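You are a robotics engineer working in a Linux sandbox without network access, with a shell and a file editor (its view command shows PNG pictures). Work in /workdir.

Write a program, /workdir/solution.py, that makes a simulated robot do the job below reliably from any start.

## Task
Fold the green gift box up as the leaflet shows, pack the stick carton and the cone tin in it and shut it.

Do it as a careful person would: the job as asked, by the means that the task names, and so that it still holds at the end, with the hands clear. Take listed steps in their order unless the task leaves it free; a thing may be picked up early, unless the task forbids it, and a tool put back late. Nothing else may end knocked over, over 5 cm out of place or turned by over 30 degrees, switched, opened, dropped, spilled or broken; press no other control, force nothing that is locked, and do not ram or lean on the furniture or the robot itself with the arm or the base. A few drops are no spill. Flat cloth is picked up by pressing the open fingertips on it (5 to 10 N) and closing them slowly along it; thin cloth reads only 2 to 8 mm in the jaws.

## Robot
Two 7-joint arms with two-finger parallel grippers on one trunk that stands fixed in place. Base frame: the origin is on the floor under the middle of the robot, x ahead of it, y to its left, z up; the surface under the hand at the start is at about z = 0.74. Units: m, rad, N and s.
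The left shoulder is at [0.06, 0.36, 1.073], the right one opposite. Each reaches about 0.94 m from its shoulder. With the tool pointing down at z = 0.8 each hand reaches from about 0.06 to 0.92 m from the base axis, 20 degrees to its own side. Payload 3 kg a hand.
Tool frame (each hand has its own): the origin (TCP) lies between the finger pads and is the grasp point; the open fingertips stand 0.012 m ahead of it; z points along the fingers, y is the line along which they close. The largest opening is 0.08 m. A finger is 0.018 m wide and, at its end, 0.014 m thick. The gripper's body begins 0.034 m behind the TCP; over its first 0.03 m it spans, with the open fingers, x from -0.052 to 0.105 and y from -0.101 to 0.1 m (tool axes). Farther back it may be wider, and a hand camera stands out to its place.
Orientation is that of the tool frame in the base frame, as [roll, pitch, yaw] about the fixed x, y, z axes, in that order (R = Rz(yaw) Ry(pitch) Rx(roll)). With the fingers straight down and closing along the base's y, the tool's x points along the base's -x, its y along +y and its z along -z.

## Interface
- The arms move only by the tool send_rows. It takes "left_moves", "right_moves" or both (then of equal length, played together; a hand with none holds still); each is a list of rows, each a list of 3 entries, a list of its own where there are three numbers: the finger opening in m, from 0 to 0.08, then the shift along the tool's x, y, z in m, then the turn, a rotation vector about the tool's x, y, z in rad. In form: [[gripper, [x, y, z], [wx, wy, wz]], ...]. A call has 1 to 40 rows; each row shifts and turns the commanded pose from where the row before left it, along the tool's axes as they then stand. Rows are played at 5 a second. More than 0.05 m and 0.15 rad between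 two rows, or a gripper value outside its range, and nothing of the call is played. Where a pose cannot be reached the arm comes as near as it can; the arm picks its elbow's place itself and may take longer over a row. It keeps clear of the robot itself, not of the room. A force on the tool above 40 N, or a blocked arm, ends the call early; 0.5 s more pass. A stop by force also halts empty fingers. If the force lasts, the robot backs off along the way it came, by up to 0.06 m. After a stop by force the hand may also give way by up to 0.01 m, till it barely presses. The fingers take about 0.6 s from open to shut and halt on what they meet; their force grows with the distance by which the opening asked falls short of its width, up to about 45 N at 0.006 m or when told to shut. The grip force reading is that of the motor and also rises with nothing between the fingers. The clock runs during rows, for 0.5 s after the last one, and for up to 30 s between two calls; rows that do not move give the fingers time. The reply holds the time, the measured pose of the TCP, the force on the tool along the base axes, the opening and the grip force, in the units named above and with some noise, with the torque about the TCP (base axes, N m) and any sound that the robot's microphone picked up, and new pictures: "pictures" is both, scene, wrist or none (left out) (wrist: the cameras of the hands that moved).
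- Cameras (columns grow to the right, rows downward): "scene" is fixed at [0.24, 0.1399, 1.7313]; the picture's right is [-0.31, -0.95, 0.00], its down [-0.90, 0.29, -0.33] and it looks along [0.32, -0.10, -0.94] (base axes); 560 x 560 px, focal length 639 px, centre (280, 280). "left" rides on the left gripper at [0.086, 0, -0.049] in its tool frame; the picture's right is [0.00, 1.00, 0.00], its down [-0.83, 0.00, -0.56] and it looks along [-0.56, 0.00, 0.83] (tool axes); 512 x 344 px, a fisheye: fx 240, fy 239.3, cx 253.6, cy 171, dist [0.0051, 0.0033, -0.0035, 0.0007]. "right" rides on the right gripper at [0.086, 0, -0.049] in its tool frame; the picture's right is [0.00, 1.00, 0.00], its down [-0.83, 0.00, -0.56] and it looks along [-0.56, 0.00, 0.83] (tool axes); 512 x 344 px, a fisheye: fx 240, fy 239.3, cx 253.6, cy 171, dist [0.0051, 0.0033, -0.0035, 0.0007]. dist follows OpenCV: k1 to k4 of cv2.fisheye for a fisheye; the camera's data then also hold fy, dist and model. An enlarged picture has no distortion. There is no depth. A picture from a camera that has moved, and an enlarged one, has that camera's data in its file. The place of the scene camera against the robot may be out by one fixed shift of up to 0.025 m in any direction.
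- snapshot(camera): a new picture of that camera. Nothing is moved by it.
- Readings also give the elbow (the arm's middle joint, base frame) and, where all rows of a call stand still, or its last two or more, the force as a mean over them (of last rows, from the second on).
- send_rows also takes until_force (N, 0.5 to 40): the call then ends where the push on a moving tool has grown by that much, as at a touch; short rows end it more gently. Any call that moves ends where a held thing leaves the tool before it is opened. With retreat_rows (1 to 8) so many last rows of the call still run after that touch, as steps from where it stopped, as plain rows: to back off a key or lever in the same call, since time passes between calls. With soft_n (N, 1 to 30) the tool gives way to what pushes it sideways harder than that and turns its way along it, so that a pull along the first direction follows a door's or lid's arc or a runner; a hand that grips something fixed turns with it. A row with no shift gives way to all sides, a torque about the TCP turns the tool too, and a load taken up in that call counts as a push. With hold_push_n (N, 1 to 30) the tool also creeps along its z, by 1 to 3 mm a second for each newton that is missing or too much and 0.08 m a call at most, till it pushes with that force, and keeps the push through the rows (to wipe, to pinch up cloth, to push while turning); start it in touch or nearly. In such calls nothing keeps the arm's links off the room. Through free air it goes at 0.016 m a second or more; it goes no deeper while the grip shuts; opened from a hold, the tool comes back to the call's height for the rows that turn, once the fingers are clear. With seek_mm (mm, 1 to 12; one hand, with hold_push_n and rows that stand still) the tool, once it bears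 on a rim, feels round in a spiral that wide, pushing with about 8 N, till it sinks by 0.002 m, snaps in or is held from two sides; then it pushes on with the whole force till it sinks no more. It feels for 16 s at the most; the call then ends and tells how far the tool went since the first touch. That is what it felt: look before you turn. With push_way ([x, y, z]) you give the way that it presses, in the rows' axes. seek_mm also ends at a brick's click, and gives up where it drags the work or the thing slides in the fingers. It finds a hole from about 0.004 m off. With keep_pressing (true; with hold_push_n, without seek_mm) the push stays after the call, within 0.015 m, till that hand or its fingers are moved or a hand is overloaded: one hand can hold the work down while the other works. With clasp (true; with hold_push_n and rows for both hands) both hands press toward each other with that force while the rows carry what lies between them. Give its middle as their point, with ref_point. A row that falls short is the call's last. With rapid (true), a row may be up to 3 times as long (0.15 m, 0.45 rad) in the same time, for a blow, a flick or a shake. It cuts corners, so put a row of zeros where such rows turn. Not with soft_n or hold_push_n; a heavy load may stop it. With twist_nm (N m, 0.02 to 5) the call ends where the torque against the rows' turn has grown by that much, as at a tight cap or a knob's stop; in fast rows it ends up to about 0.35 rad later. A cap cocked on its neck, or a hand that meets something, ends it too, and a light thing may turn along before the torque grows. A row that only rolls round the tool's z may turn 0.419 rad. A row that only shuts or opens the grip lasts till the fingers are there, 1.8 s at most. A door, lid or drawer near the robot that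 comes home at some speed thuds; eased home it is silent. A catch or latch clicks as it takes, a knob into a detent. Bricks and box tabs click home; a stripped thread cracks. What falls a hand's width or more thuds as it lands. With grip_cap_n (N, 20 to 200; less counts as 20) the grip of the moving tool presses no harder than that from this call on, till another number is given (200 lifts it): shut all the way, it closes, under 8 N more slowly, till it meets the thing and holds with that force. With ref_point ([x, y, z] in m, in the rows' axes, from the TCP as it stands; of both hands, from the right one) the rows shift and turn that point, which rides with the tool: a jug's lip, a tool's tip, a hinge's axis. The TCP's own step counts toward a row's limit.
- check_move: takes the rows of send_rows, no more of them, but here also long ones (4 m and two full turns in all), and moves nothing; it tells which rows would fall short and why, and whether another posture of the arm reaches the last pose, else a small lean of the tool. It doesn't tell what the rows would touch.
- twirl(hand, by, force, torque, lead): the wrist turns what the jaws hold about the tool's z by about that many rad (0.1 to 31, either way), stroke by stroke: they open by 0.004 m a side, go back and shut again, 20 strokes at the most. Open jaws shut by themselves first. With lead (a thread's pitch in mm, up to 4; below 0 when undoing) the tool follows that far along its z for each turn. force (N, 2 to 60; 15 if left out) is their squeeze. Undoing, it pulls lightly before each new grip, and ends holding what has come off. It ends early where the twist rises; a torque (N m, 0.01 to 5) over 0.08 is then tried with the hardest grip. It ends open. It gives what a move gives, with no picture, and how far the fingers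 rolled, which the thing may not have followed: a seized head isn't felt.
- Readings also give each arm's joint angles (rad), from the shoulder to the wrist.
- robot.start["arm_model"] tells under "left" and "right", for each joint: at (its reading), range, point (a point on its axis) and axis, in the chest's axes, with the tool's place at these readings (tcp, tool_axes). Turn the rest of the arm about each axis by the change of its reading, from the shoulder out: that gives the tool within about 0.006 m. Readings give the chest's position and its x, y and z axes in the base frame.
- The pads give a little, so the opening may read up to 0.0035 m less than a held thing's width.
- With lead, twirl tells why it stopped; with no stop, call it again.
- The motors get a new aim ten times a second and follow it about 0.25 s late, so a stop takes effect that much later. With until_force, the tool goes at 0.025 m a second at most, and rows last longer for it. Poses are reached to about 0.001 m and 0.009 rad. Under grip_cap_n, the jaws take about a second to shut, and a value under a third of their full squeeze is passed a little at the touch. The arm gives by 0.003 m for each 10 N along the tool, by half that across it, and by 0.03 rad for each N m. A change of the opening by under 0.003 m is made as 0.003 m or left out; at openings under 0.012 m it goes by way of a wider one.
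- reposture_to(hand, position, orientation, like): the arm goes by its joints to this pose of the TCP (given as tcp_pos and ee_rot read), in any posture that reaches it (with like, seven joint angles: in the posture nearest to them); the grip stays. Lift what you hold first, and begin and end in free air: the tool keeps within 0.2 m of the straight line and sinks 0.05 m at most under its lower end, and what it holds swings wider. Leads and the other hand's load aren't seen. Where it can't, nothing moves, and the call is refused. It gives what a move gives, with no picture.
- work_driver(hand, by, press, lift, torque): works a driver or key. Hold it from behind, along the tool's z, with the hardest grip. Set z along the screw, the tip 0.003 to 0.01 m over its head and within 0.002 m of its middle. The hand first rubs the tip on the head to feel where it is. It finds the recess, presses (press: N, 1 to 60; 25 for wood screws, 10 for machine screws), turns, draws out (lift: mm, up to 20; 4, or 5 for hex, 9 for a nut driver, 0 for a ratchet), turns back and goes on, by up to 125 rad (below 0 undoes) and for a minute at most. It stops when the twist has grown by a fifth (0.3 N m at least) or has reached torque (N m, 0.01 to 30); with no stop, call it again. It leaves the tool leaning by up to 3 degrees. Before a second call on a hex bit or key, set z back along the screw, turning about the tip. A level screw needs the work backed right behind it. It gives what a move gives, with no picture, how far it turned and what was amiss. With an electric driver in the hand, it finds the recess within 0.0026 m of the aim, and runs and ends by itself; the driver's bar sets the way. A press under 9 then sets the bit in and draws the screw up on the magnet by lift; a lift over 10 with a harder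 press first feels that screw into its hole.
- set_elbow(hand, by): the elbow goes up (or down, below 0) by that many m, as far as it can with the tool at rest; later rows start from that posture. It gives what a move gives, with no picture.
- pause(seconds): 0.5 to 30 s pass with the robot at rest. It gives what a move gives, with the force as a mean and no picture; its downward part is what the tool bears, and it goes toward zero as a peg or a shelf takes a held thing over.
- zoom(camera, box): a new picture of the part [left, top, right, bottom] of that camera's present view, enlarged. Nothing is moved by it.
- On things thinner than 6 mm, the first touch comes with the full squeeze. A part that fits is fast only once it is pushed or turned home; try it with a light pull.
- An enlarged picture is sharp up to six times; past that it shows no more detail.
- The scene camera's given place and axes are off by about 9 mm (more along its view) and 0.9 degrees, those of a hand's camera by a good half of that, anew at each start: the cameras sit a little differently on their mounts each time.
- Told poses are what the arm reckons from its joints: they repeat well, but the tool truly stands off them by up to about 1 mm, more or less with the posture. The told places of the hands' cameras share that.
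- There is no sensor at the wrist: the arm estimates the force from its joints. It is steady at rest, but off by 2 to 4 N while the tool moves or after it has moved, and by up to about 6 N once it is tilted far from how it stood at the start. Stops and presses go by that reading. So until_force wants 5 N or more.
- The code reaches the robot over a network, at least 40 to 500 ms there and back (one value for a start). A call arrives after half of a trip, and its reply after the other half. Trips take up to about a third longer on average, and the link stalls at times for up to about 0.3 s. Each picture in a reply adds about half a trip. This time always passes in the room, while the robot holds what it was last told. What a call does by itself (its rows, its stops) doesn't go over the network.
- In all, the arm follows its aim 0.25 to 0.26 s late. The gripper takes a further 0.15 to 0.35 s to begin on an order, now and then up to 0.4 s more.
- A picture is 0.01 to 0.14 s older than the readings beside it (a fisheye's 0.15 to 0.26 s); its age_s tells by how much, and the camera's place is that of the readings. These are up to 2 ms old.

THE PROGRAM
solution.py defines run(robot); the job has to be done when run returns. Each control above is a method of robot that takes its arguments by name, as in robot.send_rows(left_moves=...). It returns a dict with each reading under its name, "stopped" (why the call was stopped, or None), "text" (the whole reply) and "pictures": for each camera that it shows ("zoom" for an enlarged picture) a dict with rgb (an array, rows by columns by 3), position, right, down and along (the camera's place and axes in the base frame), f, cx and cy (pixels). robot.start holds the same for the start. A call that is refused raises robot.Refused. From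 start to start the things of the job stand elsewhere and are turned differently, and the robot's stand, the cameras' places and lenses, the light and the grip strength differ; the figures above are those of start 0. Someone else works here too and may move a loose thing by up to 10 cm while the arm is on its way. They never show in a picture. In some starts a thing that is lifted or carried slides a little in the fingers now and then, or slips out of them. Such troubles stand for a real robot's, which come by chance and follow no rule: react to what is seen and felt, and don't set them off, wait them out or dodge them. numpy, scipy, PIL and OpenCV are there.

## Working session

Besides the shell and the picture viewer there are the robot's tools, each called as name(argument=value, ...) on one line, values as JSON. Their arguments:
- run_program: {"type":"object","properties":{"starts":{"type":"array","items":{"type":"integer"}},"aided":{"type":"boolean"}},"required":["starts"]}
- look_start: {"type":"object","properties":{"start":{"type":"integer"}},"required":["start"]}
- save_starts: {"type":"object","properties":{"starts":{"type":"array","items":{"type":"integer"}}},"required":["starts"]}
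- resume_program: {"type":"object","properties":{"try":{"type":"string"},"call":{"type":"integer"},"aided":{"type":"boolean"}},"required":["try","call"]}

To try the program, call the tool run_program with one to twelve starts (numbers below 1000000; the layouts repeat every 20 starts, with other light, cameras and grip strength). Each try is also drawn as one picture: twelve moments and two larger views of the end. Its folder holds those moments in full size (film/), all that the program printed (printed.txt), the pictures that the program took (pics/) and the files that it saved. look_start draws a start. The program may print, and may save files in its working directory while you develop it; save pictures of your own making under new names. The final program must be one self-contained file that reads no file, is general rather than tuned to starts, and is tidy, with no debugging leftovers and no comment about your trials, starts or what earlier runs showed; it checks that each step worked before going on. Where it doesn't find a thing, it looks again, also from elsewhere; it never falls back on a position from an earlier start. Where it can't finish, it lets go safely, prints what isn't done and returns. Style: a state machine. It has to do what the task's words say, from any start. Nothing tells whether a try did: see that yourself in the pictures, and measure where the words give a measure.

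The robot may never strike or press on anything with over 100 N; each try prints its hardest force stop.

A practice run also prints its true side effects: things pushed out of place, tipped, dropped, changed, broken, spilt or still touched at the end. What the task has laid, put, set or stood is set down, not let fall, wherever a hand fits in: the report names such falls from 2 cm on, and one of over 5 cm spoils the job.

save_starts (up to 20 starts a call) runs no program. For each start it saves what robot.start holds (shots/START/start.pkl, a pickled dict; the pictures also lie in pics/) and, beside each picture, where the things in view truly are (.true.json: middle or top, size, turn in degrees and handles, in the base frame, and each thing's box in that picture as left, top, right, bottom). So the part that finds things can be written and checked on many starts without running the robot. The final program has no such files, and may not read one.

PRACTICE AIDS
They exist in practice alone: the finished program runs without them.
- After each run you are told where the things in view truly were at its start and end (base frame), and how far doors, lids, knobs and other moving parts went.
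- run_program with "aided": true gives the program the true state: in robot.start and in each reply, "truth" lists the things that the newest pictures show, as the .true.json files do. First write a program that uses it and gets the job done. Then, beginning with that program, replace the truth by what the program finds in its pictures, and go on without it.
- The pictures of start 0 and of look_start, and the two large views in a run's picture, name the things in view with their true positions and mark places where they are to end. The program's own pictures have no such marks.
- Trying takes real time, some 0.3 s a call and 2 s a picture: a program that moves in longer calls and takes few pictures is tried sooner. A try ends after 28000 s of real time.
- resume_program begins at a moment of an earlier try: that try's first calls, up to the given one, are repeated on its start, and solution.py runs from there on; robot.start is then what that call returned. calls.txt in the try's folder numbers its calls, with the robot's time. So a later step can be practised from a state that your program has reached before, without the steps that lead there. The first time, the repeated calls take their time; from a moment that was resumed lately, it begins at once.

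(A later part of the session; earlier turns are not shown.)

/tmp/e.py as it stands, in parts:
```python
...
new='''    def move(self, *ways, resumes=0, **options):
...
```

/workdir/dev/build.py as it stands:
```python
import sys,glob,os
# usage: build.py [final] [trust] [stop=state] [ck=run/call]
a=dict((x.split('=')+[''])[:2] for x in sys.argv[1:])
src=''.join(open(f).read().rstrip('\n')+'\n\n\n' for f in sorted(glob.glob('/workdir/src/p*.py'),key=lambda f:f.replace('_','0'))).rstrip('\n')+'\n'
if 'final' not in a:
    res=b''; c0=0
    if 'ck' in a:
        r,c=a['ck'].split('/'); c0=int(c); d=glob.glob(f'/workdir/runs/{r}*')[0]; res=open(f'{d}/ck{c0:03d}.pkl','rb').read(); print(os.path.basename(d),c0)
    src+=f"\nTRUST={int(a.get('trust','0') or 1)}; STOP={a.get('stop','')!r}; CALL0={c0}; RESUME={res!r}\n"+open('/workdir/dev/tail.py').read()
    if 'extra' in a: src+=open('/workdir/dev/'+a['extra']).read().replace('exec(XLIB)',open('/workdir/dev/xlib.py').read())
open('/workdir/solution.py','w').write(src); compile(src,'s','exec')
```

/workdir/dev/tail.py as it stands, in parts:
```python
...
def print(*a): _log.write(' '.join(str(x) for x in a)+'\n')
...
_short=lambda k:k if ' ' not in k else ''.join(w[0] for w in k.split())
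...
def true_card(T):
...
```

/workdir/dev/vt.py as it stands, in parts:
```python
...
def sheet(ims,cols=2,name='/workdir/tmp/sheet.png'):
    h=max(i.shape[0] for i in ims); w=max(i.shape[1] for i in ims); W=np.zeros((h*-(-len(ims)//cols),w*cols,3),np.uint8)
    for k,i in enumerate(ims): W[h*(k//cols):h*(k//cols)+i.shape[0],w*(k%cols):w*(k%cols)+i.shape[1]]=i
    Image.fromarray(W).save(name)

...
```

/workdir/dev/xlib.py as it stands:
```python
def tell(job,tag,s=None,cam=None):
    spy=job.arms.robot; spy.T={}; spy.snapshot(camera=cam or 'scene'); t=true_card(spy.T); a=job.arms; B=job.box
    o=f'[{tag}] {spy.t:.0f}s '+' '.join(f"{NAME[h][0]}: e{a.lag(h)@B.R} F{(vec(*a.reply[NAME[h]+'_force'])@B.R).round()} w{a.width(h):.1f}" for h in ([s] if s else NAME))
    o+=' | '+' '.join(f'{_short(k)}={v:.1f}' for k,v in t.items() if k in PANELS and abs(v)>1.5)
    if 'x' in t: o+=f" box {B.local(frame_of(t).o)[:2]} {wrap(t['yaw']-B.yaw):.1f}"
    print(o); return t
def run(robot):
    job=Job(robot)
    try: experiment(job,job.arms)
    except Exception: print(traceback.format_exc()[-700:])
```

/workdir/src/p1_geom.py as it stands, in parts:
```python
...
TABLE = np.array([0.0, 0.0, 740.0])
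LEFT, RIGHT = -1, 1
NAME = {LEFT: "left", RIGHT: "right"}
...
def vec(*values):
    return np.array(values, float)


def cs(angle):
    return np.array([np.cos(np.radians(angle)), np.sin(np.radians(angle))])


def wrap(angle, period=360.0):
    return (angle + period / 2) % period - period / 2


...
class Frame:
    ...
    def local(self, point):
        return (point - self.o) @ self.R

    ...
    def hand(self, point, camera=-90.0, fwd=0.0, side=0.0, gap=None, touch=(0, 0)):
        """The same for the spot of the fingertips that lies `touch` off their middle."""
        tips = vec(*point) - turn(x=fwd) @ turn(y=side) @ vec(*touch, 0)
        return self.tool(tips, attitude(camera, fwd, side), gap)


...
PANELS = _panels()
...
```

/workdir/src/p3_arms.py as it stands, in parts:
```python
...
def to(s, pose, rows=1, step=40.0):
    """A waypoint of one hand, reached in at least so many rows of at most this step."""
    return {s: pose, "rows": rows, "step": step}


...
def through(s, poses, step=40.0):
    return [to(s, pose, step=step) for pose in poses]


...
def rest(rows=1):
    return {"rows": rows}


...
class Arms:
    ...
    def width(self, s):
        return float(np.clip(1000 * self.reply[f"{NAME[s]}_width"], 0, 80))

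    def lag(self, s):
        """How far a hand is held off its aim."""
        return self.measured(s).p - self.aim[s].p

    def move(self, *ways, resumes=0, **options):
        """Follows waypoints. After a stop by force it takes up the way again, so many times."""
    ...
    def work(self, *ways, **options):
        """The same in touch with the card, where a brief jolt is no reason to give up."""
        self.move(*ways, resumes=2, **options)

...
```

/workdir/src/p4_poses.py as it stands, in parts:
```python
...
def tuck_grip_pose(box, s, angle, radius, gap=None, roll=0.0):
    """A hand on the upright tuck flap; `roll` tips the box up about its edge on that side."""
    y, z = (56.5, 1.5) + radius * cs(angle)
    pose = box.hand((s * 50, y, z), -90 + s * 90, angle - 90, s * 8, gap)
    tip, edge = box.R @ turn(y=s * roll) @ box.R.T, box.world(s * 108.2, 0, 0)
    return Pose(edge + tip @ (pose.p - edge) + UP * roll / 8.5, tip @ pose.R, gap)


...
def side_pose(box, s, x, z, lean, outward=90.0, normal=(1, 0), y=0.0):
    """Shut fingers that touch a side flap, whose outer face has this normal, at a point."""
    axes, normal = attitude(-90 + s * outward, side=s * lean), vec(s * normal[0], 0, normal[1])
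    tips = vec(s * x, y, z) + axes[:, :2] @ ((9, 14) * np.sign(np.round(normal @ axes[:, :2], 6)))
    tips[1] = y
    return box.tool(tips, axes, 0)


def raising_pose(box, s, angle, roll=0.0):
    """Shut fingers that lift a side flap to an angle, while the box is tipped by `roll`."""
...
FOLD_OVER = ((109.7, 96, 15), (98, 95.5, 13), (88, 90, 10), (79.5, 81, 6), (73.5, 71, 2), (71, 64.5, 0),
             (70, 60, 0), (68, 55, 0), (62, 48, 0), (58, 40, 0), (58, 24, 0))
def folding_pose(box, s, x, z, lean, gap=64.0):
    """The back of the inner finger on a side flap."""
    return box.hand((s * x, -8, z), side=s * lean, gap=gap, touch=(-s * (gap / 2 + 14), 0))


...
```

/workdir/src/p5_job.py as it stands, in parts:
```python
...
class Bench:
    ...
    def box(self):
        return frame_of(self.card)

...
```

View /workdir/tmp/sheet.png

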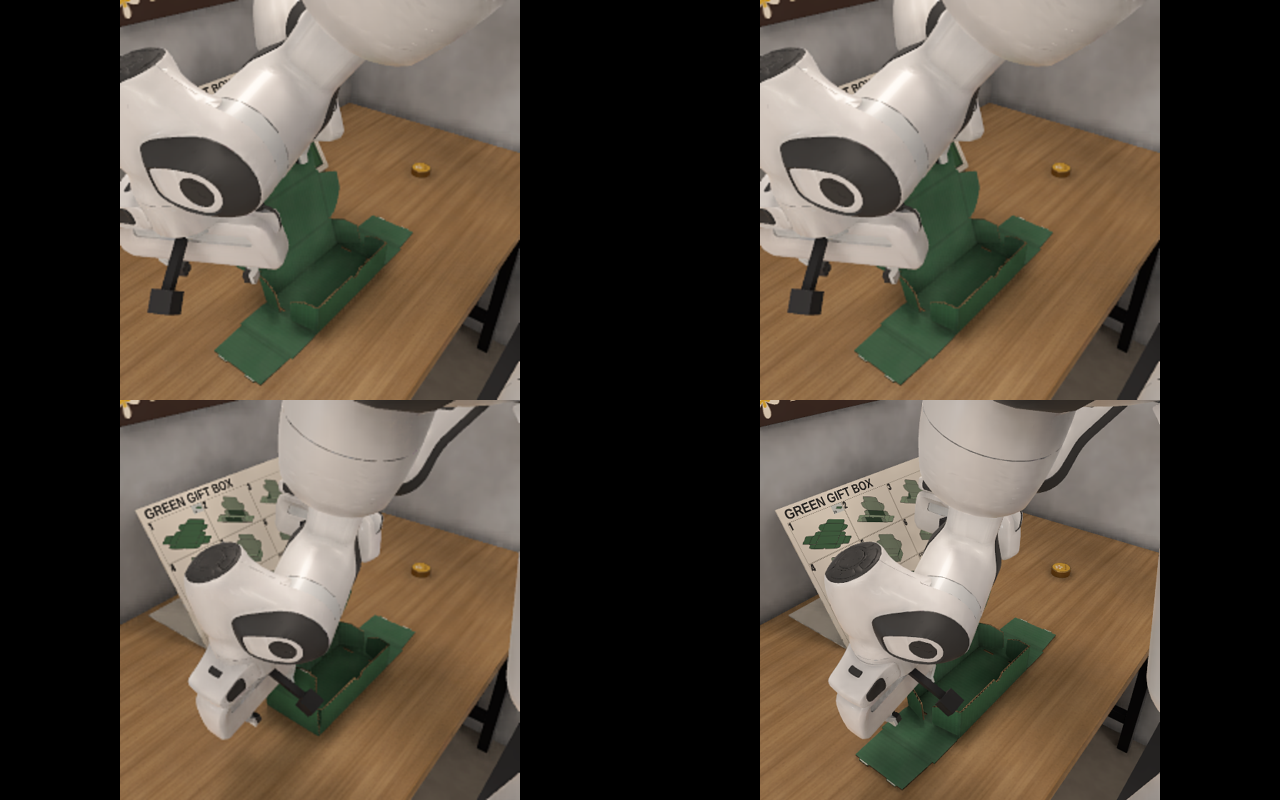

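```bash
cd /workdir; cat >> dev/xlib.py <<'EOF'
def tell2(job,tag,s,names=()):
    spy=job.arms.robot; spy.T={}
    for c in ('scene',NAME[-s],NAME[s]): spy.snapshot(camera=c)
    t=true_card(spy.T); a=job.arms; B=job.box
    o=f'[{tag}] #{spy.n} '+' '.join(f"{NAME[h][0]}: e{a.lag(h)@B.R} F{(vec(*a.reply[NAME[h]+'_force'])@B.R).round()} w{a.width(h):.1f}" for h in NAME)
    o+=' | '+' '.join(f'{_short(k)}={v:.1f}' for k,v in t.items() if k in PANELS and abs(v)>1.5 and not k.startswith(NAME[-s]))
    b=spy.T.get('green gift box')
    if b: o+=f" box {B.local(1000*vec(*b['centre'])-TABLE)} yaw {wrap(b['yaw']-B.yaw):.1f} tilt {b.get('tilt',0):.1f}"
    for n in names:
        if n in spy.T: o+=f" {_short(n)}{B.local(1000*vec(*spy.T[n]['centre'])-TABLE)}"
    try:
        o1,o2,o3=(t[f'{NAME[s]} {k}'] for k in ('outer','top','inner'))
        if o2>20: o+=f' tab {vec(108.2,1.5)+61.2*cs(o1)+6.7*cs(o1+o2)+62*cs(o1+o2+o3)}'
    except KeyError: pass
    print(o); return t
EOF
cat > dev/y3.py <<'EOF'
exec(XLIB)
def experiment(job,arms):
    job.card.update(x=477.4,y=59.7,yaw=-90.3); held=job.box; job.card.update(x=477.3,y=61.0,yaw=-90.8); box=job.box; s=LEFT
    def holder(radius, roll=0.0): return {-s: tuck_grip_pose(held, -s, 90, radius, 0, roll)}
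    arms.aim={**arms.aim,**holder(199.5)}; T=lambda tag: tell2(job,tag,s,['left inner wall','front wall'])
    arms.move(to(s, side_pose(box, s, 260, 100, 20))); T('start')
    arms.work(to(s, side_pose(box, s, 250, 30, 30)) | holder(203, 8.5),rest()); T('rolled')
    arms.work(to(s, side_pose(box, s, 230, 18, 30), 2), to(s, raising_pose(box, s, 0, 8.5), 3), rest(3)); T('under')
    for ts in ((.1,.2,.3),(.4,.5,.6),(.7,.8,.9,1)):
        arms.work(*(to(s, raising_pose(box, s, 24 * t, 8.5 * (1 - t))) | holder(203, 8.5 * (1 - t)) for t in ts)); T(f't{ts[-1]}')
    arms.work(holder(199.5) | rest(2), rest()); T('down')
    for A in ((27, 30, 34, 39), (44, 50, 56, 61), (66, 71, 76, 81, 86, 89)):
        arms.work(*through(s, (raising_pose(box, s, a) for a in A))); T(f'a{A[-1]}')
    arms.work(rest(3), *through(s, (folding_pose(box, s, *FOLD_OVER[0], gap) for gap in range(8, 65, 8))), rest(4)); T('opened')
    A=lambda x,z,gap: box.hand((s*x,-8,z),gap=gap); T=lambda tag: tell2(job,tag,s)
    arms.work(*through(s, (folding_pose(box, s, *spot) for spot in FOLD_OVER[1:]), step=6), rest(2)); T('over')
    arms.work(to(s, A(100, 24, 35)), rest(2), to(s, A(101, 24, 20)), rest(3)); T('20')
    arms.work(to(s, A(103, 24, 0)), rest(4)); T('pinched')
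    arms.work(to(s,A(104,24,13)),rest(4)); T('loose')
    arms.work(to(s,A(104,14,13),6),rest(2)); T('14')
    arms.work(to(s,A(104,10,13),4),rest(2)); T('10')
EOF
python3 dev/build.py extra=y3.py
```

```text
(no output)
```

resume_program(try="087_start4", call=130, aided=true)

```text
start 4: the program ran to its end; ended at 327 s after 68 calls; force stops 0; side effects: gift mailer flap is still touched; gift mailer left side is still touched; gift mailer left inner is still touched; gift mailer left roll is still touched; picture: runs/089_start4/film.png
truly, at the start (base frame, m): green gift box middle [0.448, -0.044, 0.741], turned -95.0 degrees; stick carton middle [0.468, 0.299, 0.749], turned -74.0 degrees; green gift box inside top [0.452, -0.044, 0.743], turned -95.0 degrees; cone tin middle [0.533, -0.411, 0.749], turned -62.0 degrees; green gift box left back ear middle [0.545, 0.078, 0.741], turned to 0.0 degrees (shut 90.0, open 0.0); green gift box left lid wing middle [0.631, 0.061, 0.741], turned to 0.0 degrees (shut 90.0, open 0.0); green gift box left wall top middle [0.463, 0.128, 0.741], turned to 0.0 degrees (shut 90.0, open 0.0); green gift box left inner wall middle [0.465, 0.161, 0.741], turned to 0.0 degrees (shut 90.0, open 0.0); green gift box left outer wall middle [0.46, 0.094, 0.741], turned to 0.0 degrees (shut 90.0, open 0.0); green gift box right back ear middle [0.523, -0.181, 0.742], turned to -0.0 degrees (shut 90.0, open 0.0); green gift box back wall middle [0.535, -0.051, 0.741], turned to 0.0 degrees (shut 90.0, open 0.0); green gift box lid middle [0.62, -0.058, 0.742], turned to -0.0 degrees (shut 90.0, open 0.0); green gift box right inner wall middle [0.431, -0.249, 0.741], turned to 0.0 degrees (shut 90.0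, open 0.0); green gift box right wall top middle [0.434, -0.216, 0.741], turned to 0.0 degrees (shut 90.0, open 0.0); green gift box right outer wall middle [0.437, -0.183, 0.741], turned to -0.0 degrees (shut 90.0, open 0.0); green gift box right lid wing middle [0.611, -0.177, 0.742], turned to 0.0 degrees (shut 90.0, open 0.0)
truly, at the end (base frame, m): green gift box middle [0.474, 0.062, 0.741], turned -90.0 degrees; green gift box inside top [0.478, 0.062, 0.743], turned -90.0 degrees; cone tin middle [0.533, -0.411, 0.749], turned -62.0 degrees; green gift box left inner wall middle [0.475, 0.161, 0.775], turned to 102.1 degrees (shut 90.0, open 0.0); green gift box left outer wall middle [0.475, 0.171, 0.772], turned to 89.4 degrees (shut 90.0, open 0.0); green gift box left front ear middle [0.441, 0.167, 0.772], turned to 89.4 degrees (shut 90.0, open 0.0); green gift box left wall top middle [0.475, 0.168, 0.804], turned to 71.8 degrees (shut 90.0, open 0.0); green gift box tuck flap middle [0.534, 0.062, 0.939], turned to 0.6 degrees (shut 90.0, open 0.0); green gift box left lid wing middle [0.535, 0.181, 0.858], turned to 0.0 degrees (shut 90.0, open 0.0); green gift box lid middle [0.534, 0.062, 0.857], turned to 2.3 degrees (shut 90.0, open 0.0); green gift box front wall middle [0.415, 0.062, 0.772], turned to 86.2 degrees (shut 90.0, open 0.0); green gift box right lid wing middle [0.533, -0.058, 0.858], turned to 0.1 degrees (shut 90.0, open 0.0); green gift box back wall middle [0.532, 0.062, 0.772], turned to 87.2 degrees (shut 90.0, open 0.0); green gift box right back ear middle [0.507, -0.051, 0.772], turned to 70.4 degrees (shut 90.0, open 0.0); green gift box right front ear middle [0.439, -0.046, 0.772], turned to 82.3 degrees (shut 90.0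, open 0.0); green gift box right outer wall middle [0.473, -0.077, 0.742], turned to 0.5 degrees (shut 90.0, open 0.0)
truly, parts that move: green gift box left back ear turns from 90 (shut) to 0 (open) degrees: 0 at the start, -6.5 to 89.8 on the way, 89.8 at the end; green gift box left lid wing turns from 90 (shut) to 0 (open) degrees: 0 at the start, 0 to 0 on the way, 0 at the end; green gift box left wall top turns from 90 (shut) to 0 (open) degrees: 0 at the start, -0.5 to 98.8 on the way, 71.8 at the end; green gift box left inner wall turns from 90 (shut) to 0 (open) degrees: 0 at the start, 0 to 110.7 on the way, 102.1 at the end; green gift box left outer wall turns from 90 (shut) to 0 (open) degrees: 0 at the start, 0 to 90.2 on the way, 89.4 at the end; green gift box right back ear turns from 90 (shut) to 0 (open) degrees: -0 at the start, -6.5 to 70.7 on the way, 70.4 at the end; green gift box back wall turns from 90 (shut) to 0 (open) degrees: 0 at the start, 0 to 89.4 on the way, 87.2 at the end; green gift box lid turns from 90 (shut) to 0 (open) degrees: -0 at the start, -0 to 5.4 on the way, 2.3 at the end
```

```bash
cd /workdir; cat runs/089_start4/log.txt | cut -c1-330; ls runs/089_start4/pics | head -20
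```

```text
[start] #4 l: e[ 0.2 -1.  -0.2] F[-1.  0.  3.] w0.0 r: e[1.1 0.9 2.9] F[-1.  1.  5.] w2.6 | lbe=72.5 lfe=81.8 back=89.4 box [-0.   0.7  2. ] yaw 0.8 tilt 0.0 liw[-207.    -1.2    2. ]
[rolled] #8 l: e[-0.4 -0.8 -0.3] F[-1.  0.  1.] w0.0 r: e[ 1.9  0.6 -0.3] F[-2.  1. -3.] w2.6 | lbe=72.5 lfe=81.8 back=80.3 box [ 4.  -1.2 18. ] yaw 0.8 tilt 8.0 liw[-200.    -3.1   46. ]
[under] #12 l: e[-0.3 -1.3 -0.4] F[-2. -1.  0.] w0.0 r: e[ 2.3  0.6 -0.4] F[ 0.  1. -1.] w2.6 | lbe=72.5 lfe=81.8 back=81.2 box [ 7.  -2.2 17. ] yaw 0.8 tilt 7.0 liw[-198.    -4.1   46. ]
[t0.3] #16 l: e[-0.9 -1.1 -0.2] F[-1. -2.  1.] w0.0 r: e[ 2.   0.7 -0.5] F[ 3.  2. -1.] w2.6 | li=3.2 lt=3.6 lo=6.1 lbe=72.5 lfe=81.8 back=83.1 box [ 6.  -2.2 12. ] yaw 0.8 tilt 5.0 liw[-197.    -4.1   42. ]
[t0.6] #20 l: e[-0.5 -1.  -0.4] F[-2. -2.  1.] w0.0 r: e[ 2.3  0.7 -0.6] F[ 3.  1. -2.] w2.6 | li=5.7 lt=6.3 lo=10.1 lbe=72.5 lfe=81.8 back=88.4 box [ 6.  -1.2  6. ] yaw 0.8 tilt 2.0 liw[-196.   -4.   38.]
[t1] #24 l: e[-0.6 -1.4 -0.4] F[-4. -1.  1.] w0.0 r: e[2.7 1.5 1.7] F[6. 1. 3.] w2.6 | li=11.5 lt=12.2 lo=12.1 lbe=72.5 lfe=81.8 back=88.5 box [ 4.  -1.2  3. ] yaw 0.8 tilt 1.0 liw[-195.   -4.   33.]
[down] #28 l: e[-0.8 -1.6 -0.1] F[-4. -1.  1.] w0.0 r: e[3.1 2.4 4.1] F[7. 1. 7.] w2.6 | li=12.4 lt=13.1 lo=10.8 lbe=72.5 lfe=81.8 back=88.1 box [ 3.  -1.3  2. ] yaw 0.8 tilt 0.0 liw[-195.   -4.   33.]
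[a39] #32 l: e[ 0.  -0.7 -0.6] F[-2.  0.  0.] w0.0 r: e[2.  1.6 2.9] F[2. 3. 5.] w2.6 | li=8.9 lt=10.7 lo=29.8 lbe=74.7 lfe=81.8 lid=5.3 back=84.6 front=87.7 box [ 0.1 -4.3  2. ] yaw 0.8 tilt 0.0 liw[-185.9   -5.9   59. ] fw[  0.9 -62.3  32. ]
[a61] #36 l: e[-0.2 -1.3 -0.1] F[-3. -1.  0.] w0.0 r: e[1.7 1.3 2.9] F[2. 2. 3.] w2.6 | li=5.5 lt=6.9 lo=56.4 lbe=84.6 lfe=84.6 lid=3.5 back=86.3 front=86.2 box [ 0.1 -4.3  2. ] yaw 0.8 tilt 0.0 liw[-155.9   -5.5   87. ] fw[  0.9 -62.3  32. ]
[a89] #40 l: e[-0.3 -1.2 -0.6] F[-1. -1. -1.] w0.0 r: e[1.7 1.1 3. ] F[1. 2. 4.] w2.6 | li=4.0 lt=5.0 lo=85.5 lfe=88.9 lbe=89.1 lid=2.1 front=86.2 back=88.8 box [ 0.1 -4.3  3. ] yaw 0.8 tilt 2.0 liw[-110.    -1.8  101. ] fw[  0.9 -61.3  35. ]
[opened] #44 l: e[-0.4 -1.4 -0.3] F[2. 1. 3.] w63.6 r: e[1.6 1.1 3. ] F[1. 2. 3.] w2.6 | li=3.3 lt=4.2 lo=87.2 lfe=89.1 lbe=89.2 lid=1.7 front=86.2 back=87.2 box [ 0.1 -4.3  1. ] yaw 0.8 tilt 0.0 liw[-107.9   -5.8   99. ] fw[  0.9 -62.3  32. ]
[over] #48 l: e[ 0.  -2.2 -0.2] F[1. 1. 4.] w63.8 r: e[1.5 1.  2.9] F[1. 2. 3.] w2.6 | lo=90.2 li=45.1 lt=98.8 lfe=89.8 lbe=89.8 lid=1.6 front=86.2 back=87.3 box [ 0.1 -4.3  1. ] yaw 0.8 tilt 0.0 tab [65.  11.4]
[20] #52 l: e[ 0.3 -1.4  0.1] F[2. 1. 2.] w21.6 r: e[0.7 0.7 2.7] F[-1.  2.  5.] w2.6 | li=69.8 lo=89.0 lt=92.8 lfe=89.4 lid=1.7 front=86.2 back=87.3 box [-0.9 -4.3  2. ] yaw 0.8 tilt 0.0 tab [83.   3.6]
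[pinched] #56 l: e[-1.9 -1.   1.4] F[-1. -1. 12.] w8.8 r: e[1.3 0.8 2.9] F[0. 1. 4.] w2.6 | li=110.7 lo=90.2 lt=69.3 lfe=89.7 lid=3.0 front=86.2 back=86.6 box [ 0.  -3.3  2. ] yaw 0.8 tilt 0.0 tab [101.9   3. ]
[loose] #60 l: e[-0.2 -2.1 -0.3] F[1. 1. 2.] w13.9 r: e[0.7 0.6 2.8] F[-2.  2.  4.] w2.6 | li=101.8 lo=89.4 lfe=89.4 lt=71.8 lid=2.4 front=86.2 back=86.9 box [-1.  -3.3  2. ] yaw 0.8 tilt 0.0 tab [94.9  3.3]
[14] #64 l: e[-0.1 -1.1  5.8] F[-1. -2. 16.] w14.1 r: e[0.7 0.4 2.8] F[-3.  2.  4.] w2.6 | li=102.4 lo=89.6 lfe=89.5 lt=71.4 lid=2.3 front=86.2 back=87.1 box [-1.  -3.3  1. ] yaw 0.8 tilt 0.0 tab [95.2  3.3]
[10] #68 l: e[-0.2 -0.7  9.5] F[-3. -6. 26.] w14.1 r: e[0.8 0.2 2.8] F[-2.  2.  3.] w2.6 | li=102.1 lo=89.4 lfe=89.4 lt=71.8 lid=2.3 front=86.2 back=87.2 box [-1.  -3.3  1. ] yaw 0.8 tilt 0.0 tab [95.3  3.3]
161_left.json
161_left.png
163_scene.json
163_scene.png
164_right.json
164_right.png
165_left.json
165_left.png
167_scene.json
167_scene.png
168_right.json
168_right.png
169_left.json
169_left.png
171_scene.json
171_scene.png
172_right.json
172_right.png
173_left.json
173_left.png
```

```bash
cd /workdir; grep -A1 -E "^\[(edge|down|side|opened)" runs/068_start3/log.txt runs/066_start3/log.txt -h | cut -c1-200; sed -n 1,40p dev/clr2.py
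```

```text
[edge] t=369.9 l: e=[ 0.1 -0.7  0.5] a=0.4 F=[ 1.9 -0.7 -1.4] w=2.7 r: e=[ 0.8 -0.4 -0.6] a=0.2 F=[ 0.6  0.6 -0.2] w=0.0 ey=-0.30
      bw=89.2 low=89.5 lwt=88.3 rbe=71.1 rfe=75.6 row=2.3 | box [-2.3  0.1] dyaw -0.0 z 0.757 tilt 8
[down] t=373.8 l: e=[0.8 0.2 4.3] a=0.5 F=[0.8 1.9 6.3] w=2.7 r: e=[ 0.3 -0.2 -0.2] a=0.5 F=[ 1.4  0.2 -0.2] w=0.0 ey=-0.31
      bw=88.7 low=89.5 lwt=88.3 rbe=71.4 rfe=75.6 riw=11.8 row=12.7 rwt=12.9 | box [ 0.3 -0.1] dyaw 0.0 z 0.742 tilt 0
[side 50] t=376.4 l: e=[ 0.2 -0.6  4. ] a=0.4 F=[-1.2  1.   6.3] w=2.7 r: e=[ 0.3 -0.3 -0.3] a=0.5 F=[ 0.   0.9 -0.6] w=0.0 ey=-0.31
      bw=86.8 fw=86.8 lwt=87.9 lid=3.2 rbe=82.9 rfe=82.9 riw=5.8 row=45.2 rwt=8.9 | box [ 1.  -3.7] dyaw -0.1 z 0.742 tilt 0
[side 89] t=381.6 l: e=[ 0.2 -0.6  4. ] a=0.4 F=[-1.3  0.4  4.8] w=2.7 r: e=[ 0.5  0.1 -0.4] a=0.6 F=[-0.1  0.3 -0.3] w=0.0 ey=-0.26
      bw=88.8 fw=87.6 lwt=87.9 lid=1.7 rbe=89.1 rfe=89.1 riw=3.9 row=85.9 rwt=6.5 | box [ 1.2 -3.3] dyaw 0.1 z 0.743 tilt 1
[opened] t=384.7 l: e=[ 0.1 -0.7  4.1] a=0.4 F=[-0.4  1.6  5.1] w=2.7 r: e=[ 0.5 -0.3  0. ] a=0.1 F=[0.7 1.3 0.7] w=63.6 ey=-0.27
      bw=88.8 fw=87.7 lwt=87.9 rbe=89.3 rfe=89.2 riw=3.5 row=87.3 rwt=6.4 | box [ 1.2 -3.3] dyaw 0.1 z 0.742 tilt 0
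--
[edge] t=370.1 l: e=[ 0.1 -0.3  0.3] a=0.3 F=[ 0.6 -0.1 -2.3] w=2.7 r: e=[ 0.9 -0.8 -0.1] a=0.3 F=[0.4 1.2 0.4] w=0.0 ey=-0.31
      bw=89.2 low=89.5 lwt=88.3 rbe=71.1 rfe=75.6 | box [-1.2  1.6] dyaw 0.2 z 0.755 tilt 7
[down] t=373.1 l: e=[1.  0.4 4.4] a=0.3 F=[-0.6  4.   6.9] w=2.7 r: e=[ 1.  -0.9  0.2] a=0.3 F=[-0.7 -1.7  0. ] w=0.0 ey=-0.31
      bw=89.2 low=89.5 lwt=88.3 rbe=71.1 rfe=75.6 riw=5.8 row=9.7 rwt=6.4 | box [0.  1.1] dyaw 0.0 z 0.742 tilt 0
[side 30] t=375.6 l: e=[ 1.  -0.1  4.2] a=0.4 F=[0.4 1.  4.4] w=2.7 r: e=[ 0.8 -0.9 -0. ] a=0.3 F=[ 0.8  0.8 -0.5] w=0.0 ey=-0.33
      bw=88.0 low=89.5 lwt=88.3 lid=2.9 rbe=71.8 rfe=75.6 riw=13.2 row=15.3 rwt=15.8 | box [0.7 0.9] dyaw -0.0 z 0.742 tilt 0
[side 50] t=377.6 l: e=[ 1.  -0.2  3.9] a=0.5 F=[0.6 1.9 4.8] w=2.7 r: e=[ 0.4 -1.3 -0.5] a=0.5 F=[ 2.2  1.3 -0.6] w=0.0 ey=-0.33
      bw=84.8 low=89.5 lwt=88.3 lid=7.4 rbe=74.3 rfe=77.0 riw=13.1 row=28.5 rwt=37.8 tf=-1.6 | box [0.7 0.1] dyaw -0.0 z 0.741 tilt 0
[side 89] t=382.9 l: e=[ 0.7 -0.2  4.2] a=0.4 F=[-0.2  3.2  3.4] w=2.7 r: e=[ 1.2 -0.1  0.2] a=0.5 F=[1.3 0.  1.7] w=0.0 ey=-0.27
      bw=88.4 fw=87.3 lwt=88.1 lid=2.2 rbe=87.8 rfe=87.5 riw=7.8 row=72.9 rwt=33.6 | box [1.  0.4] dyaw 0.2 z 0.741 tilt 0
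[opened] t=385.9 l: e=[ 0.7 -0.2  4.2] a=0.4 F=[0.  3.1 3.9] w=2.7 r: e=[1.2 0.3 0. ] a=0.4 F=[-0.1  1.   1.5] w=63.6 ey=-0.28
      bw=88.5 fw=87.5 lwt=88.1 lid=1.9 rbe=88.4 rfe=88.2 riw=4.7 row=78.4 rwt=28.1 | box [1.  0.4] dyaw 0.2 z 0.741 tilt 0
import glob,builtins
for f in ('p1_geom.py','p2_vision.py','p2b_things.py','p3_arms.py','p4_poses.py'): exec(open('/workdir/src/'+f).read())
np.set_printoptions(precision=1,suppress=True,linewidth=170)
def _samp(P):
    e=along_outline(P,3.)[0]; lo,hi=P.min(0),P.max(0); C=P.astype(np.float32)
    f=[(x,y) for x in np.arange(lo[0],hi[0],5) for y in np.arange(lo[1],hi[1],5) if cv2.pointPolygonTest(C,(float(x),float(y)),False)>0]
    q=np.vstack([e,P,f]); return np.c_[q,np.full(len(q),1.5)]
SAMP=[_samp(p.corners) for p in PANELS.values()]
def cloud(st): R,t=arrange(st); return {k:SAMP[i]@R[i].T+t[i] for i,k in enumerate(PANELS)}
def boxes(w):
    h=w/2; o={'body':(-19.5,19.5,-101,101,-110,-34),'nub':(-52,-28,-16,16,-85,-43),'cam':(76,106,-14,14,-80,-46),'grip':(-24,24,-88,88,-158,-110)}
    for s,n in ((1,'+'),(-1,'-')):
        a=sorted((s*h,s*(h+14))); o['tip'+n]=(-9,9,a[0],a[1],-6,12)
        a=sorted((s*(h+8),s*(h+19))); o['mid'+n]=(-10,10,a[0],a[1],-20,-6)
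        a=sorted((s*(h+5),s*(h+24))); o['up'+n]=(-10.5,10.5,a[0],a[1],-34,-20)
    return {k:np.array(b,float).reshape(3,2) for k,b in o.items()}
def caps(P,s):
    sh=(SHOULDER[s]-P.p)@P.R; j=vec(0,0,-207)+88*unit(sh*(1,1,0))
    return {'stalk':(vec(22,0,-92),vec(80,0,-68),7),'wrist':(vec(0,0,-150),vec(0,0,-250),47),'j6':(j,j+vec(0,0,-5),62)}
def sdf(P,s,pts):
    q=(pts-P.p)@P.R; o={}
    for k,b in boxes(P.gap or 0).items():
        d=np.abs(q-b.mean(1))-(b[:,1]-b[:,0])/2; o[k]=(np.linalg.norm(np.maximum(d,0),axis=1)+np.minimum(d.max(1),0)).min()
    for k,(a,c,r) in caps(P,s).items():
        t=np.clip((q-a)@(c-a)/((c-a)@(c-a)),0,1); o[k]=(np.linalg.norm(q-a-t[:,None]*(c-a),axis=1)-r).min()
    return o
_sph=unit(np.random.default_rng(0).normal(size=(150,3))); _hp={}
def handpts(P,s):
    w=round(P.gap or 0)
    if w not in _hp:
        o={}
        for k,b in boxes(w).items():
            G=np.stack(np.meshgrid(*[np.linspace(*b[i],max(2,int((b[i,1]-b[i,0])/7)+1)) for i in range(3)]),-1).reshape(-1,3)
            o[k]=G[((G==b[:,0])|(G==b[:,1])).any(1)]
        _hp[w]=o
    o=dict(_hp[w])
    for k,(a,c,r) in caps(P,s).items(): o[k]=np.concatenate([a+(c-a)*t+r*_sph for t in (0,.5,1)])
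    return {k:v@P.R.T+P.p for k,v in o.items()}
def clear(st,hands,lim=10,skip=(),C=None):
    C=C or cloud(st); out=[]
```

```bash
cd /workdir; python3 -c "
from PIL import Image
import glob
f=sorted(glob.glob('runs/089_start4/pics/*_left.png'))
a=[Image.open(f[i]).convert('RGB') for i in (2,3,5,7)]
w,h=a[0].size; s=Image.new('RGB',(2*w,2*h))
for i,x in enumerate(a): s.paste(x,(i%2*w,i//2*h))
s.save('tmp/sheet.png'); print(f[:9])"
```

```text
['runs/089_start4/pics/161_left.png', 'runs/089_start4/pics/165_left.png', 'runs/089_start4/pics/169_left.png', 'runs/089_start4/pics/173_left.png', 'runs/089_start4/pics/177_left.png', 'runs/089_start4/pics/181_left.png', 'runs/089_start4/pics/185_left.png', 'runs/089_start4/pics/189_left.png', 'runs/089_start4/pics/193_left.png']
```

View /workdir/tmp/sheet.png

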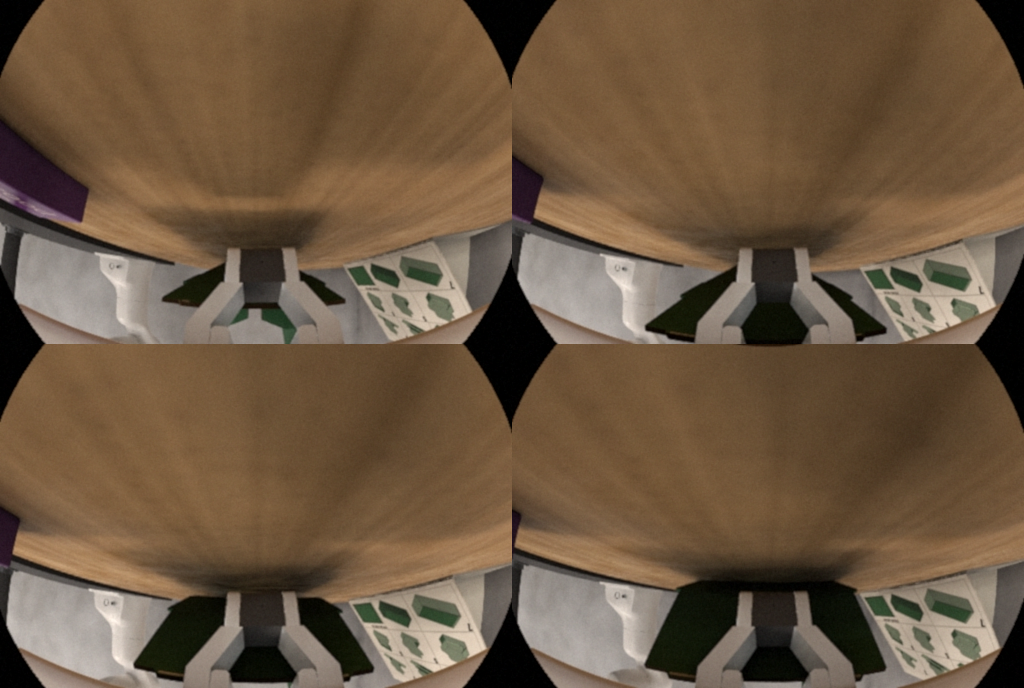

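```bash
cd /workdir; cat > dev/y3.py <<'EOF'
exec(XLIB)
def experiment(job,arms):
    job.card.update(x=477.4,y=59.7,yaw=-90.3); held=job.box; job.card.update(x=477.3,y=61.0,yaw=-90.8); box=job.box; s=LEFT
    def holder(radius, roll=0.0): return {-s: tuck_grip_pose(held, -s, 90, radius, 0, roll)}
    A=lambda x,z,gap: box.hand((s*x,-8,z),gap=gap); T=lambda tag: tell2(job,tag,s)
    arms.aim={s:A(101,24,20),**holder(199.5)}
    arms.work(to(s, A(103.5, 24, 13)), rest(3)); T('13')
    arms.work(to(s, A(104, 17, 13),4), rest(2)); T('17')
    for i in range(3):
        arms.work(to(s, A(104, 17, 0)), rest(3)); T('pinched')
        arms.work(to(s,A(104,17,13)),rest(3)); T('loose')
        arms.work(to(s,A(104,14,13),3),rest(2)); T('14'); h=arms.heard
        arms.work(to(s,A(104,10,13),4),rest(2)); T('10')
        if 'click' in h+arms.heard: break
        arms.work(to(s, A(104, 17, 13),2))
EOF
python3 dev/build.py extra=y3.py
```

```text
(no output)
```

resume_program(try="089_start4", call=179, aided=true)

```text
start 4: the program ran to its end; ended at 340 s after 42 calls; force stops 1, the hardest at 40 N; side effects: gift mailer flap is still touched; gift mailer left side is still touched; gift mailer left roll is still touched; picture: runs/090_start4/film.png
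truly, at the start (base frame, m): green gift box middle [0.448, -0.044, 0.741], turned -95.0 degrees; stick carton middle [0.468, 0.299, 0.749], turned -74.0 degrees; green gift box inside top [0.452, -0.044, 0.743], turned -95.0 degrees; cone tin middle [0.533, -0.411, 0.749], turned -62.0 degrees; green gift box left back ear middle [0.545, 0.078, 0.741], turned to 0.0 degrees (shut 90.0, open 0.0); green gift box left lid wing middle [0.631, 0.061, 0.741], turned to 0.0 degrees (shut 90.0, open 0.0); green gift box left wall top middle [0.463, 0.128, 0.741], turned to 0.0 degrees (shut 90.0, open 0.0); green gift box left inner wall middle [0.465, 0.161, 0.741], turned to 0.0 degrees (shut 90.0, open 0.0); green gift box left outer wall middle [0.46, 0.094, 0.741], turned to 0.0 degrees (shut 90.0, open 0.0); green gift box right back ear middle [0.523, -0.181, 0.742], turned to -0.0 degrees (shut 90.0, open 0.0); green gift box back wall middle [0.535, -0.051, 0.741], turned to 0.0 degrees (shut 90.0, open 0.0); green gift box lid middle [0.62, -0.058, 0.742], turned to -0.0 degrees (shut 90.0, open 0.0); green gift box right inner wall middle [0.431, -0.249, 0.741], turned to 0.0 degrees (shut 90.0, open 0.0); green gift box right wall top middle [0.434, -0.216, 0.741], turned to 0.0 degrees (shut 90.0, open 0.0); green gift box right outer wall middle [0.437, -0.183, 0.741], turned to -0.0 degrees (shut 90.0, open 0.0); green gift box right lid wing middle [0.611, -0.177, 0.742], turned to 0.0 degrees (shut 90.0, open 0.0)
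truly, at the end (base frame, m): green gift box middle [0.474, 0.062, 0.741], turned -90.0 degrees; green gift box inside top [0.478, 0.062, 0.743], turned -90.0 degrees; cone tin middle [0.533, -0.411, 0.749], turned -62.0 degrees; green gift box left inner wall middle [0.474, 0.163, 0.773], turned to 91.5 degrees (shut 90.0, open 0.0); green gift box left outer wall middle [0.474, 0.17, 0.772], turned to 90.4 degrees (shut 90.0, open 0.0); green gift box left front ear middle [0.442, 0.167, 0.772], turned to 89.9 degrees (shut 90.0, open 0.0); green gift box left wall top middle [0.474, 0.166, 0.803], turned to 88.9 degrees (shut 90.0, open 0.0); green gift box tuck flap middle [0.535, 0.062, 0.939], turned to 1.1 degrees (shut 90.0, open 0.0); green gift box left lid wing middle [0.534, 0.181, 0.858], turned to 0.0 degrees (shut 90.0, open 0.0); green gift box lid middle [0.534, 0.062, 0.857], turned to 1.4 degrees (shut 90.0, open 0.0); green gift box front wall middle [0.416, 0.062, 0.772], turned to 88.0 degrees (shut 90.0, open 0.0); green gift box right lid wing middle [0.533, -0.058, 0.858], turned to 0.1 degrees (shut 90.0, open 0.0); green gift box back wall middle [0.531, 0.062, 0.772], turned to 87.7 degrees (shut 90.0, open 0.0); green gift box right back ear middle [0.508, -0.052, 0.772], turned to 70.3 degrees (shut 90.0, open 0.0); green gift box right front ear middle [0.441, -0.046, 0.772], turned to 82.2 degrees (shut 90.0, open 0.0); green gift box right outer wall middle [0.473, -0.077, 0.742], turned to 0.5 degrees (shut 90.0, open 0.0)
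truly, parts that move: green gift box left back ear turns from 90 (shut) to 0 (open) degrees: 0 at the start, 0 to 89.8 on the way, 89.5 at the end; green gift box left lid wing turns from 90 (shut) to 0 (open) degrees: 0 at the start, 0 to 0 on the way, 0 at the end; green gift box left wall top turns from 90 (shut) to 0 (open) degrees: 0 at the start, -0.5 to 98.8 on the way, 88.9 at the end; green gift box left inner wall turns from 90 (shut) to 0 (open) degrees: 0 at the start, 0 to 109.4 on the way, 91.5 at the end; green gift box left outer wall turns from 90 (shut) to 0 (open) degrees: 0 at the start, 0 to 90.4 on the way, 90.4 at the end; green gift box right back ear turns from 90 (shut) to 0 (open) degrees: -0 at the start, -0 to 70.6 on the way, 70.3 at the end; green gift box back wall turns from 90 (shut) to 0 (open) degrees: 0 at the start, 0 to 89.4 on the way, 87.7 at the end; green gift box lid turns from 90 (shut) to 0 (open) degrees: -0 at the start, -0 to 5.4 on the way, 1.4 at the end
```

```bash
cd /workdir; cat runs/090_start4/log.txt | cut -c1-330
```

```text
[13] #4 l: e[-0.2 -0.8  1.6] F[2. 0. 5.] w15.0 r: e[0.4 0.8 2.7] F[-1.  2.  6.] w2.6 | li=96.9 lo=89.7 lt=74.2 lfe=89.5 lbe=89.5 lid=1.6 front=86.2 back=87.4 box [-1.  -3.3  1. ] yaw -0.2 tilt 0.0 tab [92.2  3.4]
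[17] #8 l: e[ 0.4 -0.7  8.2] F[ 1. -5. 23.] w15.0 r: e[0.4 0.5 2.7] F[-2.  2.  6.] w2.6 | li=97.8 lo=90.0 lt=73.4 lfe=89.6 lid=1.6 front=86.2 back=87.5 box [-1.  -3.3  1. ] yaw -0.2 tilt 0.0 tab [92.3  3.3]
[pinched] #12 l: e[-1.3  0.4  7.6] F[-4. -3. 22.] w9.0 r: e[1.5 0.9 2.9] F[-1.  2.  3.] w2.6 | li=109.4 lo=90.2 lt=70.7 lfe=89.7 lid=3.6 front=86.2 back=86.6 box [ 0.  -2.3  1. ] yaw 0.8 tilt 0.0 tab [102.    2.9]
[loose] #16 l: e[-0.6  0.5  7.5] F[ 1. -0.  1.] w12.9 r: e[1.4 1.1 2.9] F[-0.  2.  3.] w2.6 | li=109.1 lo=89.8 lt=69.5 lfe=89.5 lid=2.8 front=86.2 back=86.8 box [ 0.  -3.3  1. ] yaw 0.8 tilt 0.0 tab [100.4   3.1]
[14] #20 l: e[-0.1 -0.2  5.8] F[-2. -0. 15.] w12.9 r: e[1.5 0.8 2.9] F[-0.  2.  4.] w2.6 | lo=90.3 li=109.4 lfe=89.8 lt=69.2 lid=2.6 front=86.2 back=87.0 box [ 0.  -3.3  1. ] yaw 0.8 tilt 0.0 tab [100.4   3.1]
[10] #24 l: e[0.1 0.  9.7] F[-4. -5. 27.] w12.9 r: e[1.5 0.6 2.9] F[-2.  1.  4.] w2.6 | lo=90.4 li=109.2 lfe=90.0 lt=69.2 lid=2.4 front=86.2 back=87.2 box [ 0.  -3.3  1. ] yaw 0.8 tilt 0.0 tab [100.2   3. ]
  NOTE #26 332s send_rows stopped in row 1 (left hand): the force on the tool passed its limit at 40 N (the readings are from after the stop); the commanded pose is now the measured one
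[pinched] #30 l: e[-1.2 -0.6  2.9] F[-4. -5. 11.] w9.0 r: e[1.2 1.2 2.8] F[3. 1. 4.] w2.6 | lo=90.2 li=108.2 lfe=89.7 lt=71.9 lid=1.6 front=86.2 back=87.4 box [ 0.  -3.3  1. ] yaw 0.8 tilt 0.0 tab [101.9   2.8]
[loose] #34 l: e[-1.3 -0.7  3. ] F[1. 1. 1.] w12.9 r: e[0.7 1.3 2.7] F[ 3. -0.  6.] w2.6 | li=104.2 lo=89.7 lfe=89.5 lt=74.9 lid=1.6 front=86.2 back=87.4 box [-1.  -3.3  2. ] yaw 0.8 tilt 0.0 tab [100.8   2.5]
  NOTE #35 338s send_rows heard: click, click
[14] #38 l: e[0.3 0.3 4.5] F[-3. -4. 14.] w13.3 r: e[0.6 1.  2.7] F[1. 0. 4.] w2.6 | li=97.7 lo=90.4 lfe=90.0 lt=81.6 front=87.7 back=87.5 box [-1.  -3.3  1. ] yaw 0.8 tilt 0.0 tab [100.8   1.6]
[10] #42 l: e[0.3 0.5 7.7] F[-3. -6. 21.] w13.6 r: e[0.6 0.8 2.7] F[2. 0. 4.] w2.6 | li=91.5 lo=90.4 lfe=89.9 lt=88.9 front=88.0 back=87.7 box [-1.  -3.3  1. ] yaw 0.8 tilt 0.0 tab [101.9   0.8]
```

```bash
cd /workdir; python3 - <<'EOF'
s=open('dev/y3.py').read()
s=s[:s.index("    arms.work(to(s, A(103.5")]+'''    arms.work(to(s, A(103, 24, 0)), rest(4)); T('pinched')
    arms.work(to(s, A(104, 24, 10)), rest(5)); T('g10')
    arms.work(to(s,A(104,17,10),4),rest(2)); T('17')
    arms.work(to(s,A(104,14,10),3),rest(2)); T('14')
    arms.work(to(s,A(104,11,10),3),rest(2)); T('11')
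'''
open('dev/y3.py','w').write(s)
EOF
python3 dev/build.py extra=y3.py
```

```text
(no output)
```

resume_program(try="089_start4", call=179, aided=true)

```text
start 4: the program ran to its end; ended at 328 s after 20 calls; force stops 0; side effects: gift mailer flap is still touched; gift mailer left side is still touched; gift mailer left inner is still touched; gift mailer left roll is still touched; picture: runs/091_start4/film.png
truly, at the start (base frame, m): green gift box middle [0.448, -0.044, 0.741], turned -95.0 degrees; stick carton middle [0.468, 0.299, 0.749], turned -74.0 degrees; green gift box inside top [0.452, -0.044, 0.743], turned -95.0 degrees; cone tin middle [0.533, -0.411, 0.749], turned -62.0 degrees; green gift box left back ear middle [0.545, 0.078, 0.741], turned to 0.0 degrees (shut 90.0, open 0.0); green gift box left lid wing middle [0.631, 0.061, 0.741], turned to 0.0 degrees (shut 90.0, open 0.0); green gift box left wall top middle [0.463, 0.128, 0.741], turned to 0.0 degrees (shut 90.0, open 0.0); green gift box left inner wall middle [0.465, 0.161, 0.741], turned to 0.0 degrees (shut 90.0, open 0.0); green gift box left outer wall middle [0.46, 0.094, 0.741], turned to 0.0 degrees (shut 90.0, open 0.0); green gift box right back ear middle [0.523, -0.181, 0.742], turned to -0.0 degrees (shut 90.0, open 0.0); green gift box back wall middle [0.535, -0.051, 0.741], turned to 0.0 degrees (shut 90.0, open 0.0); green gift box lid middle [0.62, -0.058, 0.742], turned to -0.0 degrees (shut 90.0, open 0.0); green gift box right inner wall middle [0.431, -0.249, 0.741], turned to 0.0 degrees (shut 90.0, open 0.0); green gift box right wall top middle [0.434, -0.216, 0.741], turned to 0.0 degrees (shut 90.0, open 0.0); green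 gift box right outer wall middle [0.437, -0.183, 0.741], turned to -0.0 degrees (shut 90.0, open 0.0); green gift box right lid wing middle [0.611, -0.177, 0.742], turned to 0.0 degrees (shut 90.0, open 0.0)
truly, at the end (base frame, m): green gift box middle [0.474, 0.061, 0.741], turned -90.0 degrees; green gift box inside top [0.478, 0.061, 0.743], turned -90.0 degrees; cone tin middle [0.533, -0.411, 0.749], turned -62.0 degrees; green gift box left outer wall middle [0.474, 0.169, 0.772], turned to 89.8 degrees (shut 90.0, open 0.0); green gift box left inner wall middle [0.474, 0.162, 0.775], turned to 108.4 degrees (shut 90.0, open 0.0); green gift box left front ear middle [0.441, 0.166, 0.772], turned to 89.5 degrees (shut 90.0, open 0.0); green gift box left wall top middle [0.474, 0.166, 0.804], turned to 69.7 degrees (shut 90.0, open 0.0); green gift box tuck flap middle [0.535, 0.061, 0.939], turned to 0.6 degrees (shut 90.0, open 0.0); green gift box left lid wing middle [0.535, 0.18, 0.858], turned to 0.0 degrees (shut 90.0, open 0.0); green gift box lid middle [0.534, 0.061, 0.857], turned to 2.4 degrees (shut 90.0, open 0.0); green gift box front wall middle [0.415, 0.061, 0.772], turned to 86.2 degrees (shut 90.0, open 0.0); green gift box right lid wing middle [0.533, -0.059, 0.858], turned to 0.1 degrees (shut 90.0, open 0.0); green gift box back wall middle [0.532, 0.061, 0.772], turned to 87.0 degrees (shut 90.0, open 0.0); green gift box right back ear middle [0.508, -0.053, 0.772], turned to 70.4 degrees (shut 90.0, open 0.0); green gift box right front ear middle [0.44, -0.047, 0.772], turned to 82.3 degrees (shut 90.0, open 0.0); green gift box right outer wall middle [0.473, -0.078, 0.742], turned to 0.5 degrees (shut 90.0, open 0.0)
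truly, parts that move: green gift box left back ear turns from 90 (shut) to 0 (open) degrees: 0 at the start, 0 to 0 on the way, 0 at the end; green gift box left lid wing turns from 90 (shut) to 0 (open) degrees: 0 at the start, 0 to 0 on the way, 0 at the end; green gift box left wall top turns from 90 (shut) to 0 (open) degrees: 0 at the start, 0 to 92.9 on the way, 69.7 at the end; green gift box left inner wall turns from 90 (shut) to 0 (open) degrees: 0 at the start, 0 to 109.7 on the way, 108.4 at the end; green gift box left outer wall turns from 90 (shut) to 0 (open) degrees: 0 at the start, 0 to 90.2 on the way, 89.8 at the end; green gift box right back ear turns from 90 (shut) to 0 (open) degrees: -0 at the start, -0 to 70.5 on the way, 70.4 at the end; green gift box back wall turns from 90 (shut) to 0 (open) degrees: 0 at the start, 0 to 87.3 on the way, 87 at the end; green gift box lid turns from 90 (shut) to 0 (open) degrees: -0 at the start, -0 to 2.8 on the way, 2.4 at the end
```

```bash
cd /workdir; cat runs/091_start4/log.txt | cut -c1-330
```

```text
[pinched] #4 l: e[-2.  -1.1  1.7] F[-2. -0. 10.] w9.0 r: e[1.5 0.9 2.6] F[-1.  1.  5.] w2.6 | li=109.7 lo=90.2 lt=70.4 lfe=89.7 lid=2.7 front=86.2 back=86.7 box [ 0.  -3.3  1. ] yaw 0.8 tilt 0.0 tab [102.    2.9]
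[g10] #8 l: e[-0.7 -1.3 -0.9] F[-2.  0.  2.] w10.4 r: e[1.6 0.9 2.6] F[-1.  1.  5.] w2.6 | li=109.3 lo=89.9 lfe=89.5 lt=69.4 lid=2.6 front=86.2 back=86.8 box [ 0.  -3.3  2. ] yaw 0.8 tilt 0.0 tab [100.5   3.1]
[17] #12 l: e[-0.5 -0.8  2.9] F[-2. -2. 11.] w10.7 r: e[1.6 0.8 2.6] F[-1.  1.  4.] w2.6 | lo=89.9 li=108.7 lfe=89.5 lt=69.4 lid=2.5 front=86.2 back=86.9 box [ 0.  -3.3  1. ] yaw 0.8 tilt 0.0 tab [99.9  3.1]
[14] #16 l: e[-0.5 -0.6  5.7] F[-4. -1. 18.] w10.9 r: e[1.6 0.7 2.6] F[-1.  1.  4.] w2.6 | lo=89.9 li=108.6 lfe=89.5 lt=69.5 lid=2.5 front=86.2 back=86.9 box [ 0.  -3.3  1. ] yaw 0.8 tilt 0.0 tab [99.9  3.1]
[11] #20 l: e[-0.4 -0.4  8.6] F[-5. -3. 24.] w10.9 r: e[1.6 0.5 2.6] F[-1.  1.  4.] w2.6 | lo=89.8 li=108.4 lfe=89.5 lt=69.7 lid=2.5 front=86.2 back=87.0 box [ 0.  -3.3  1. ] yaw 0.8 tilt 0.0 tab [99.9  3.1]
```

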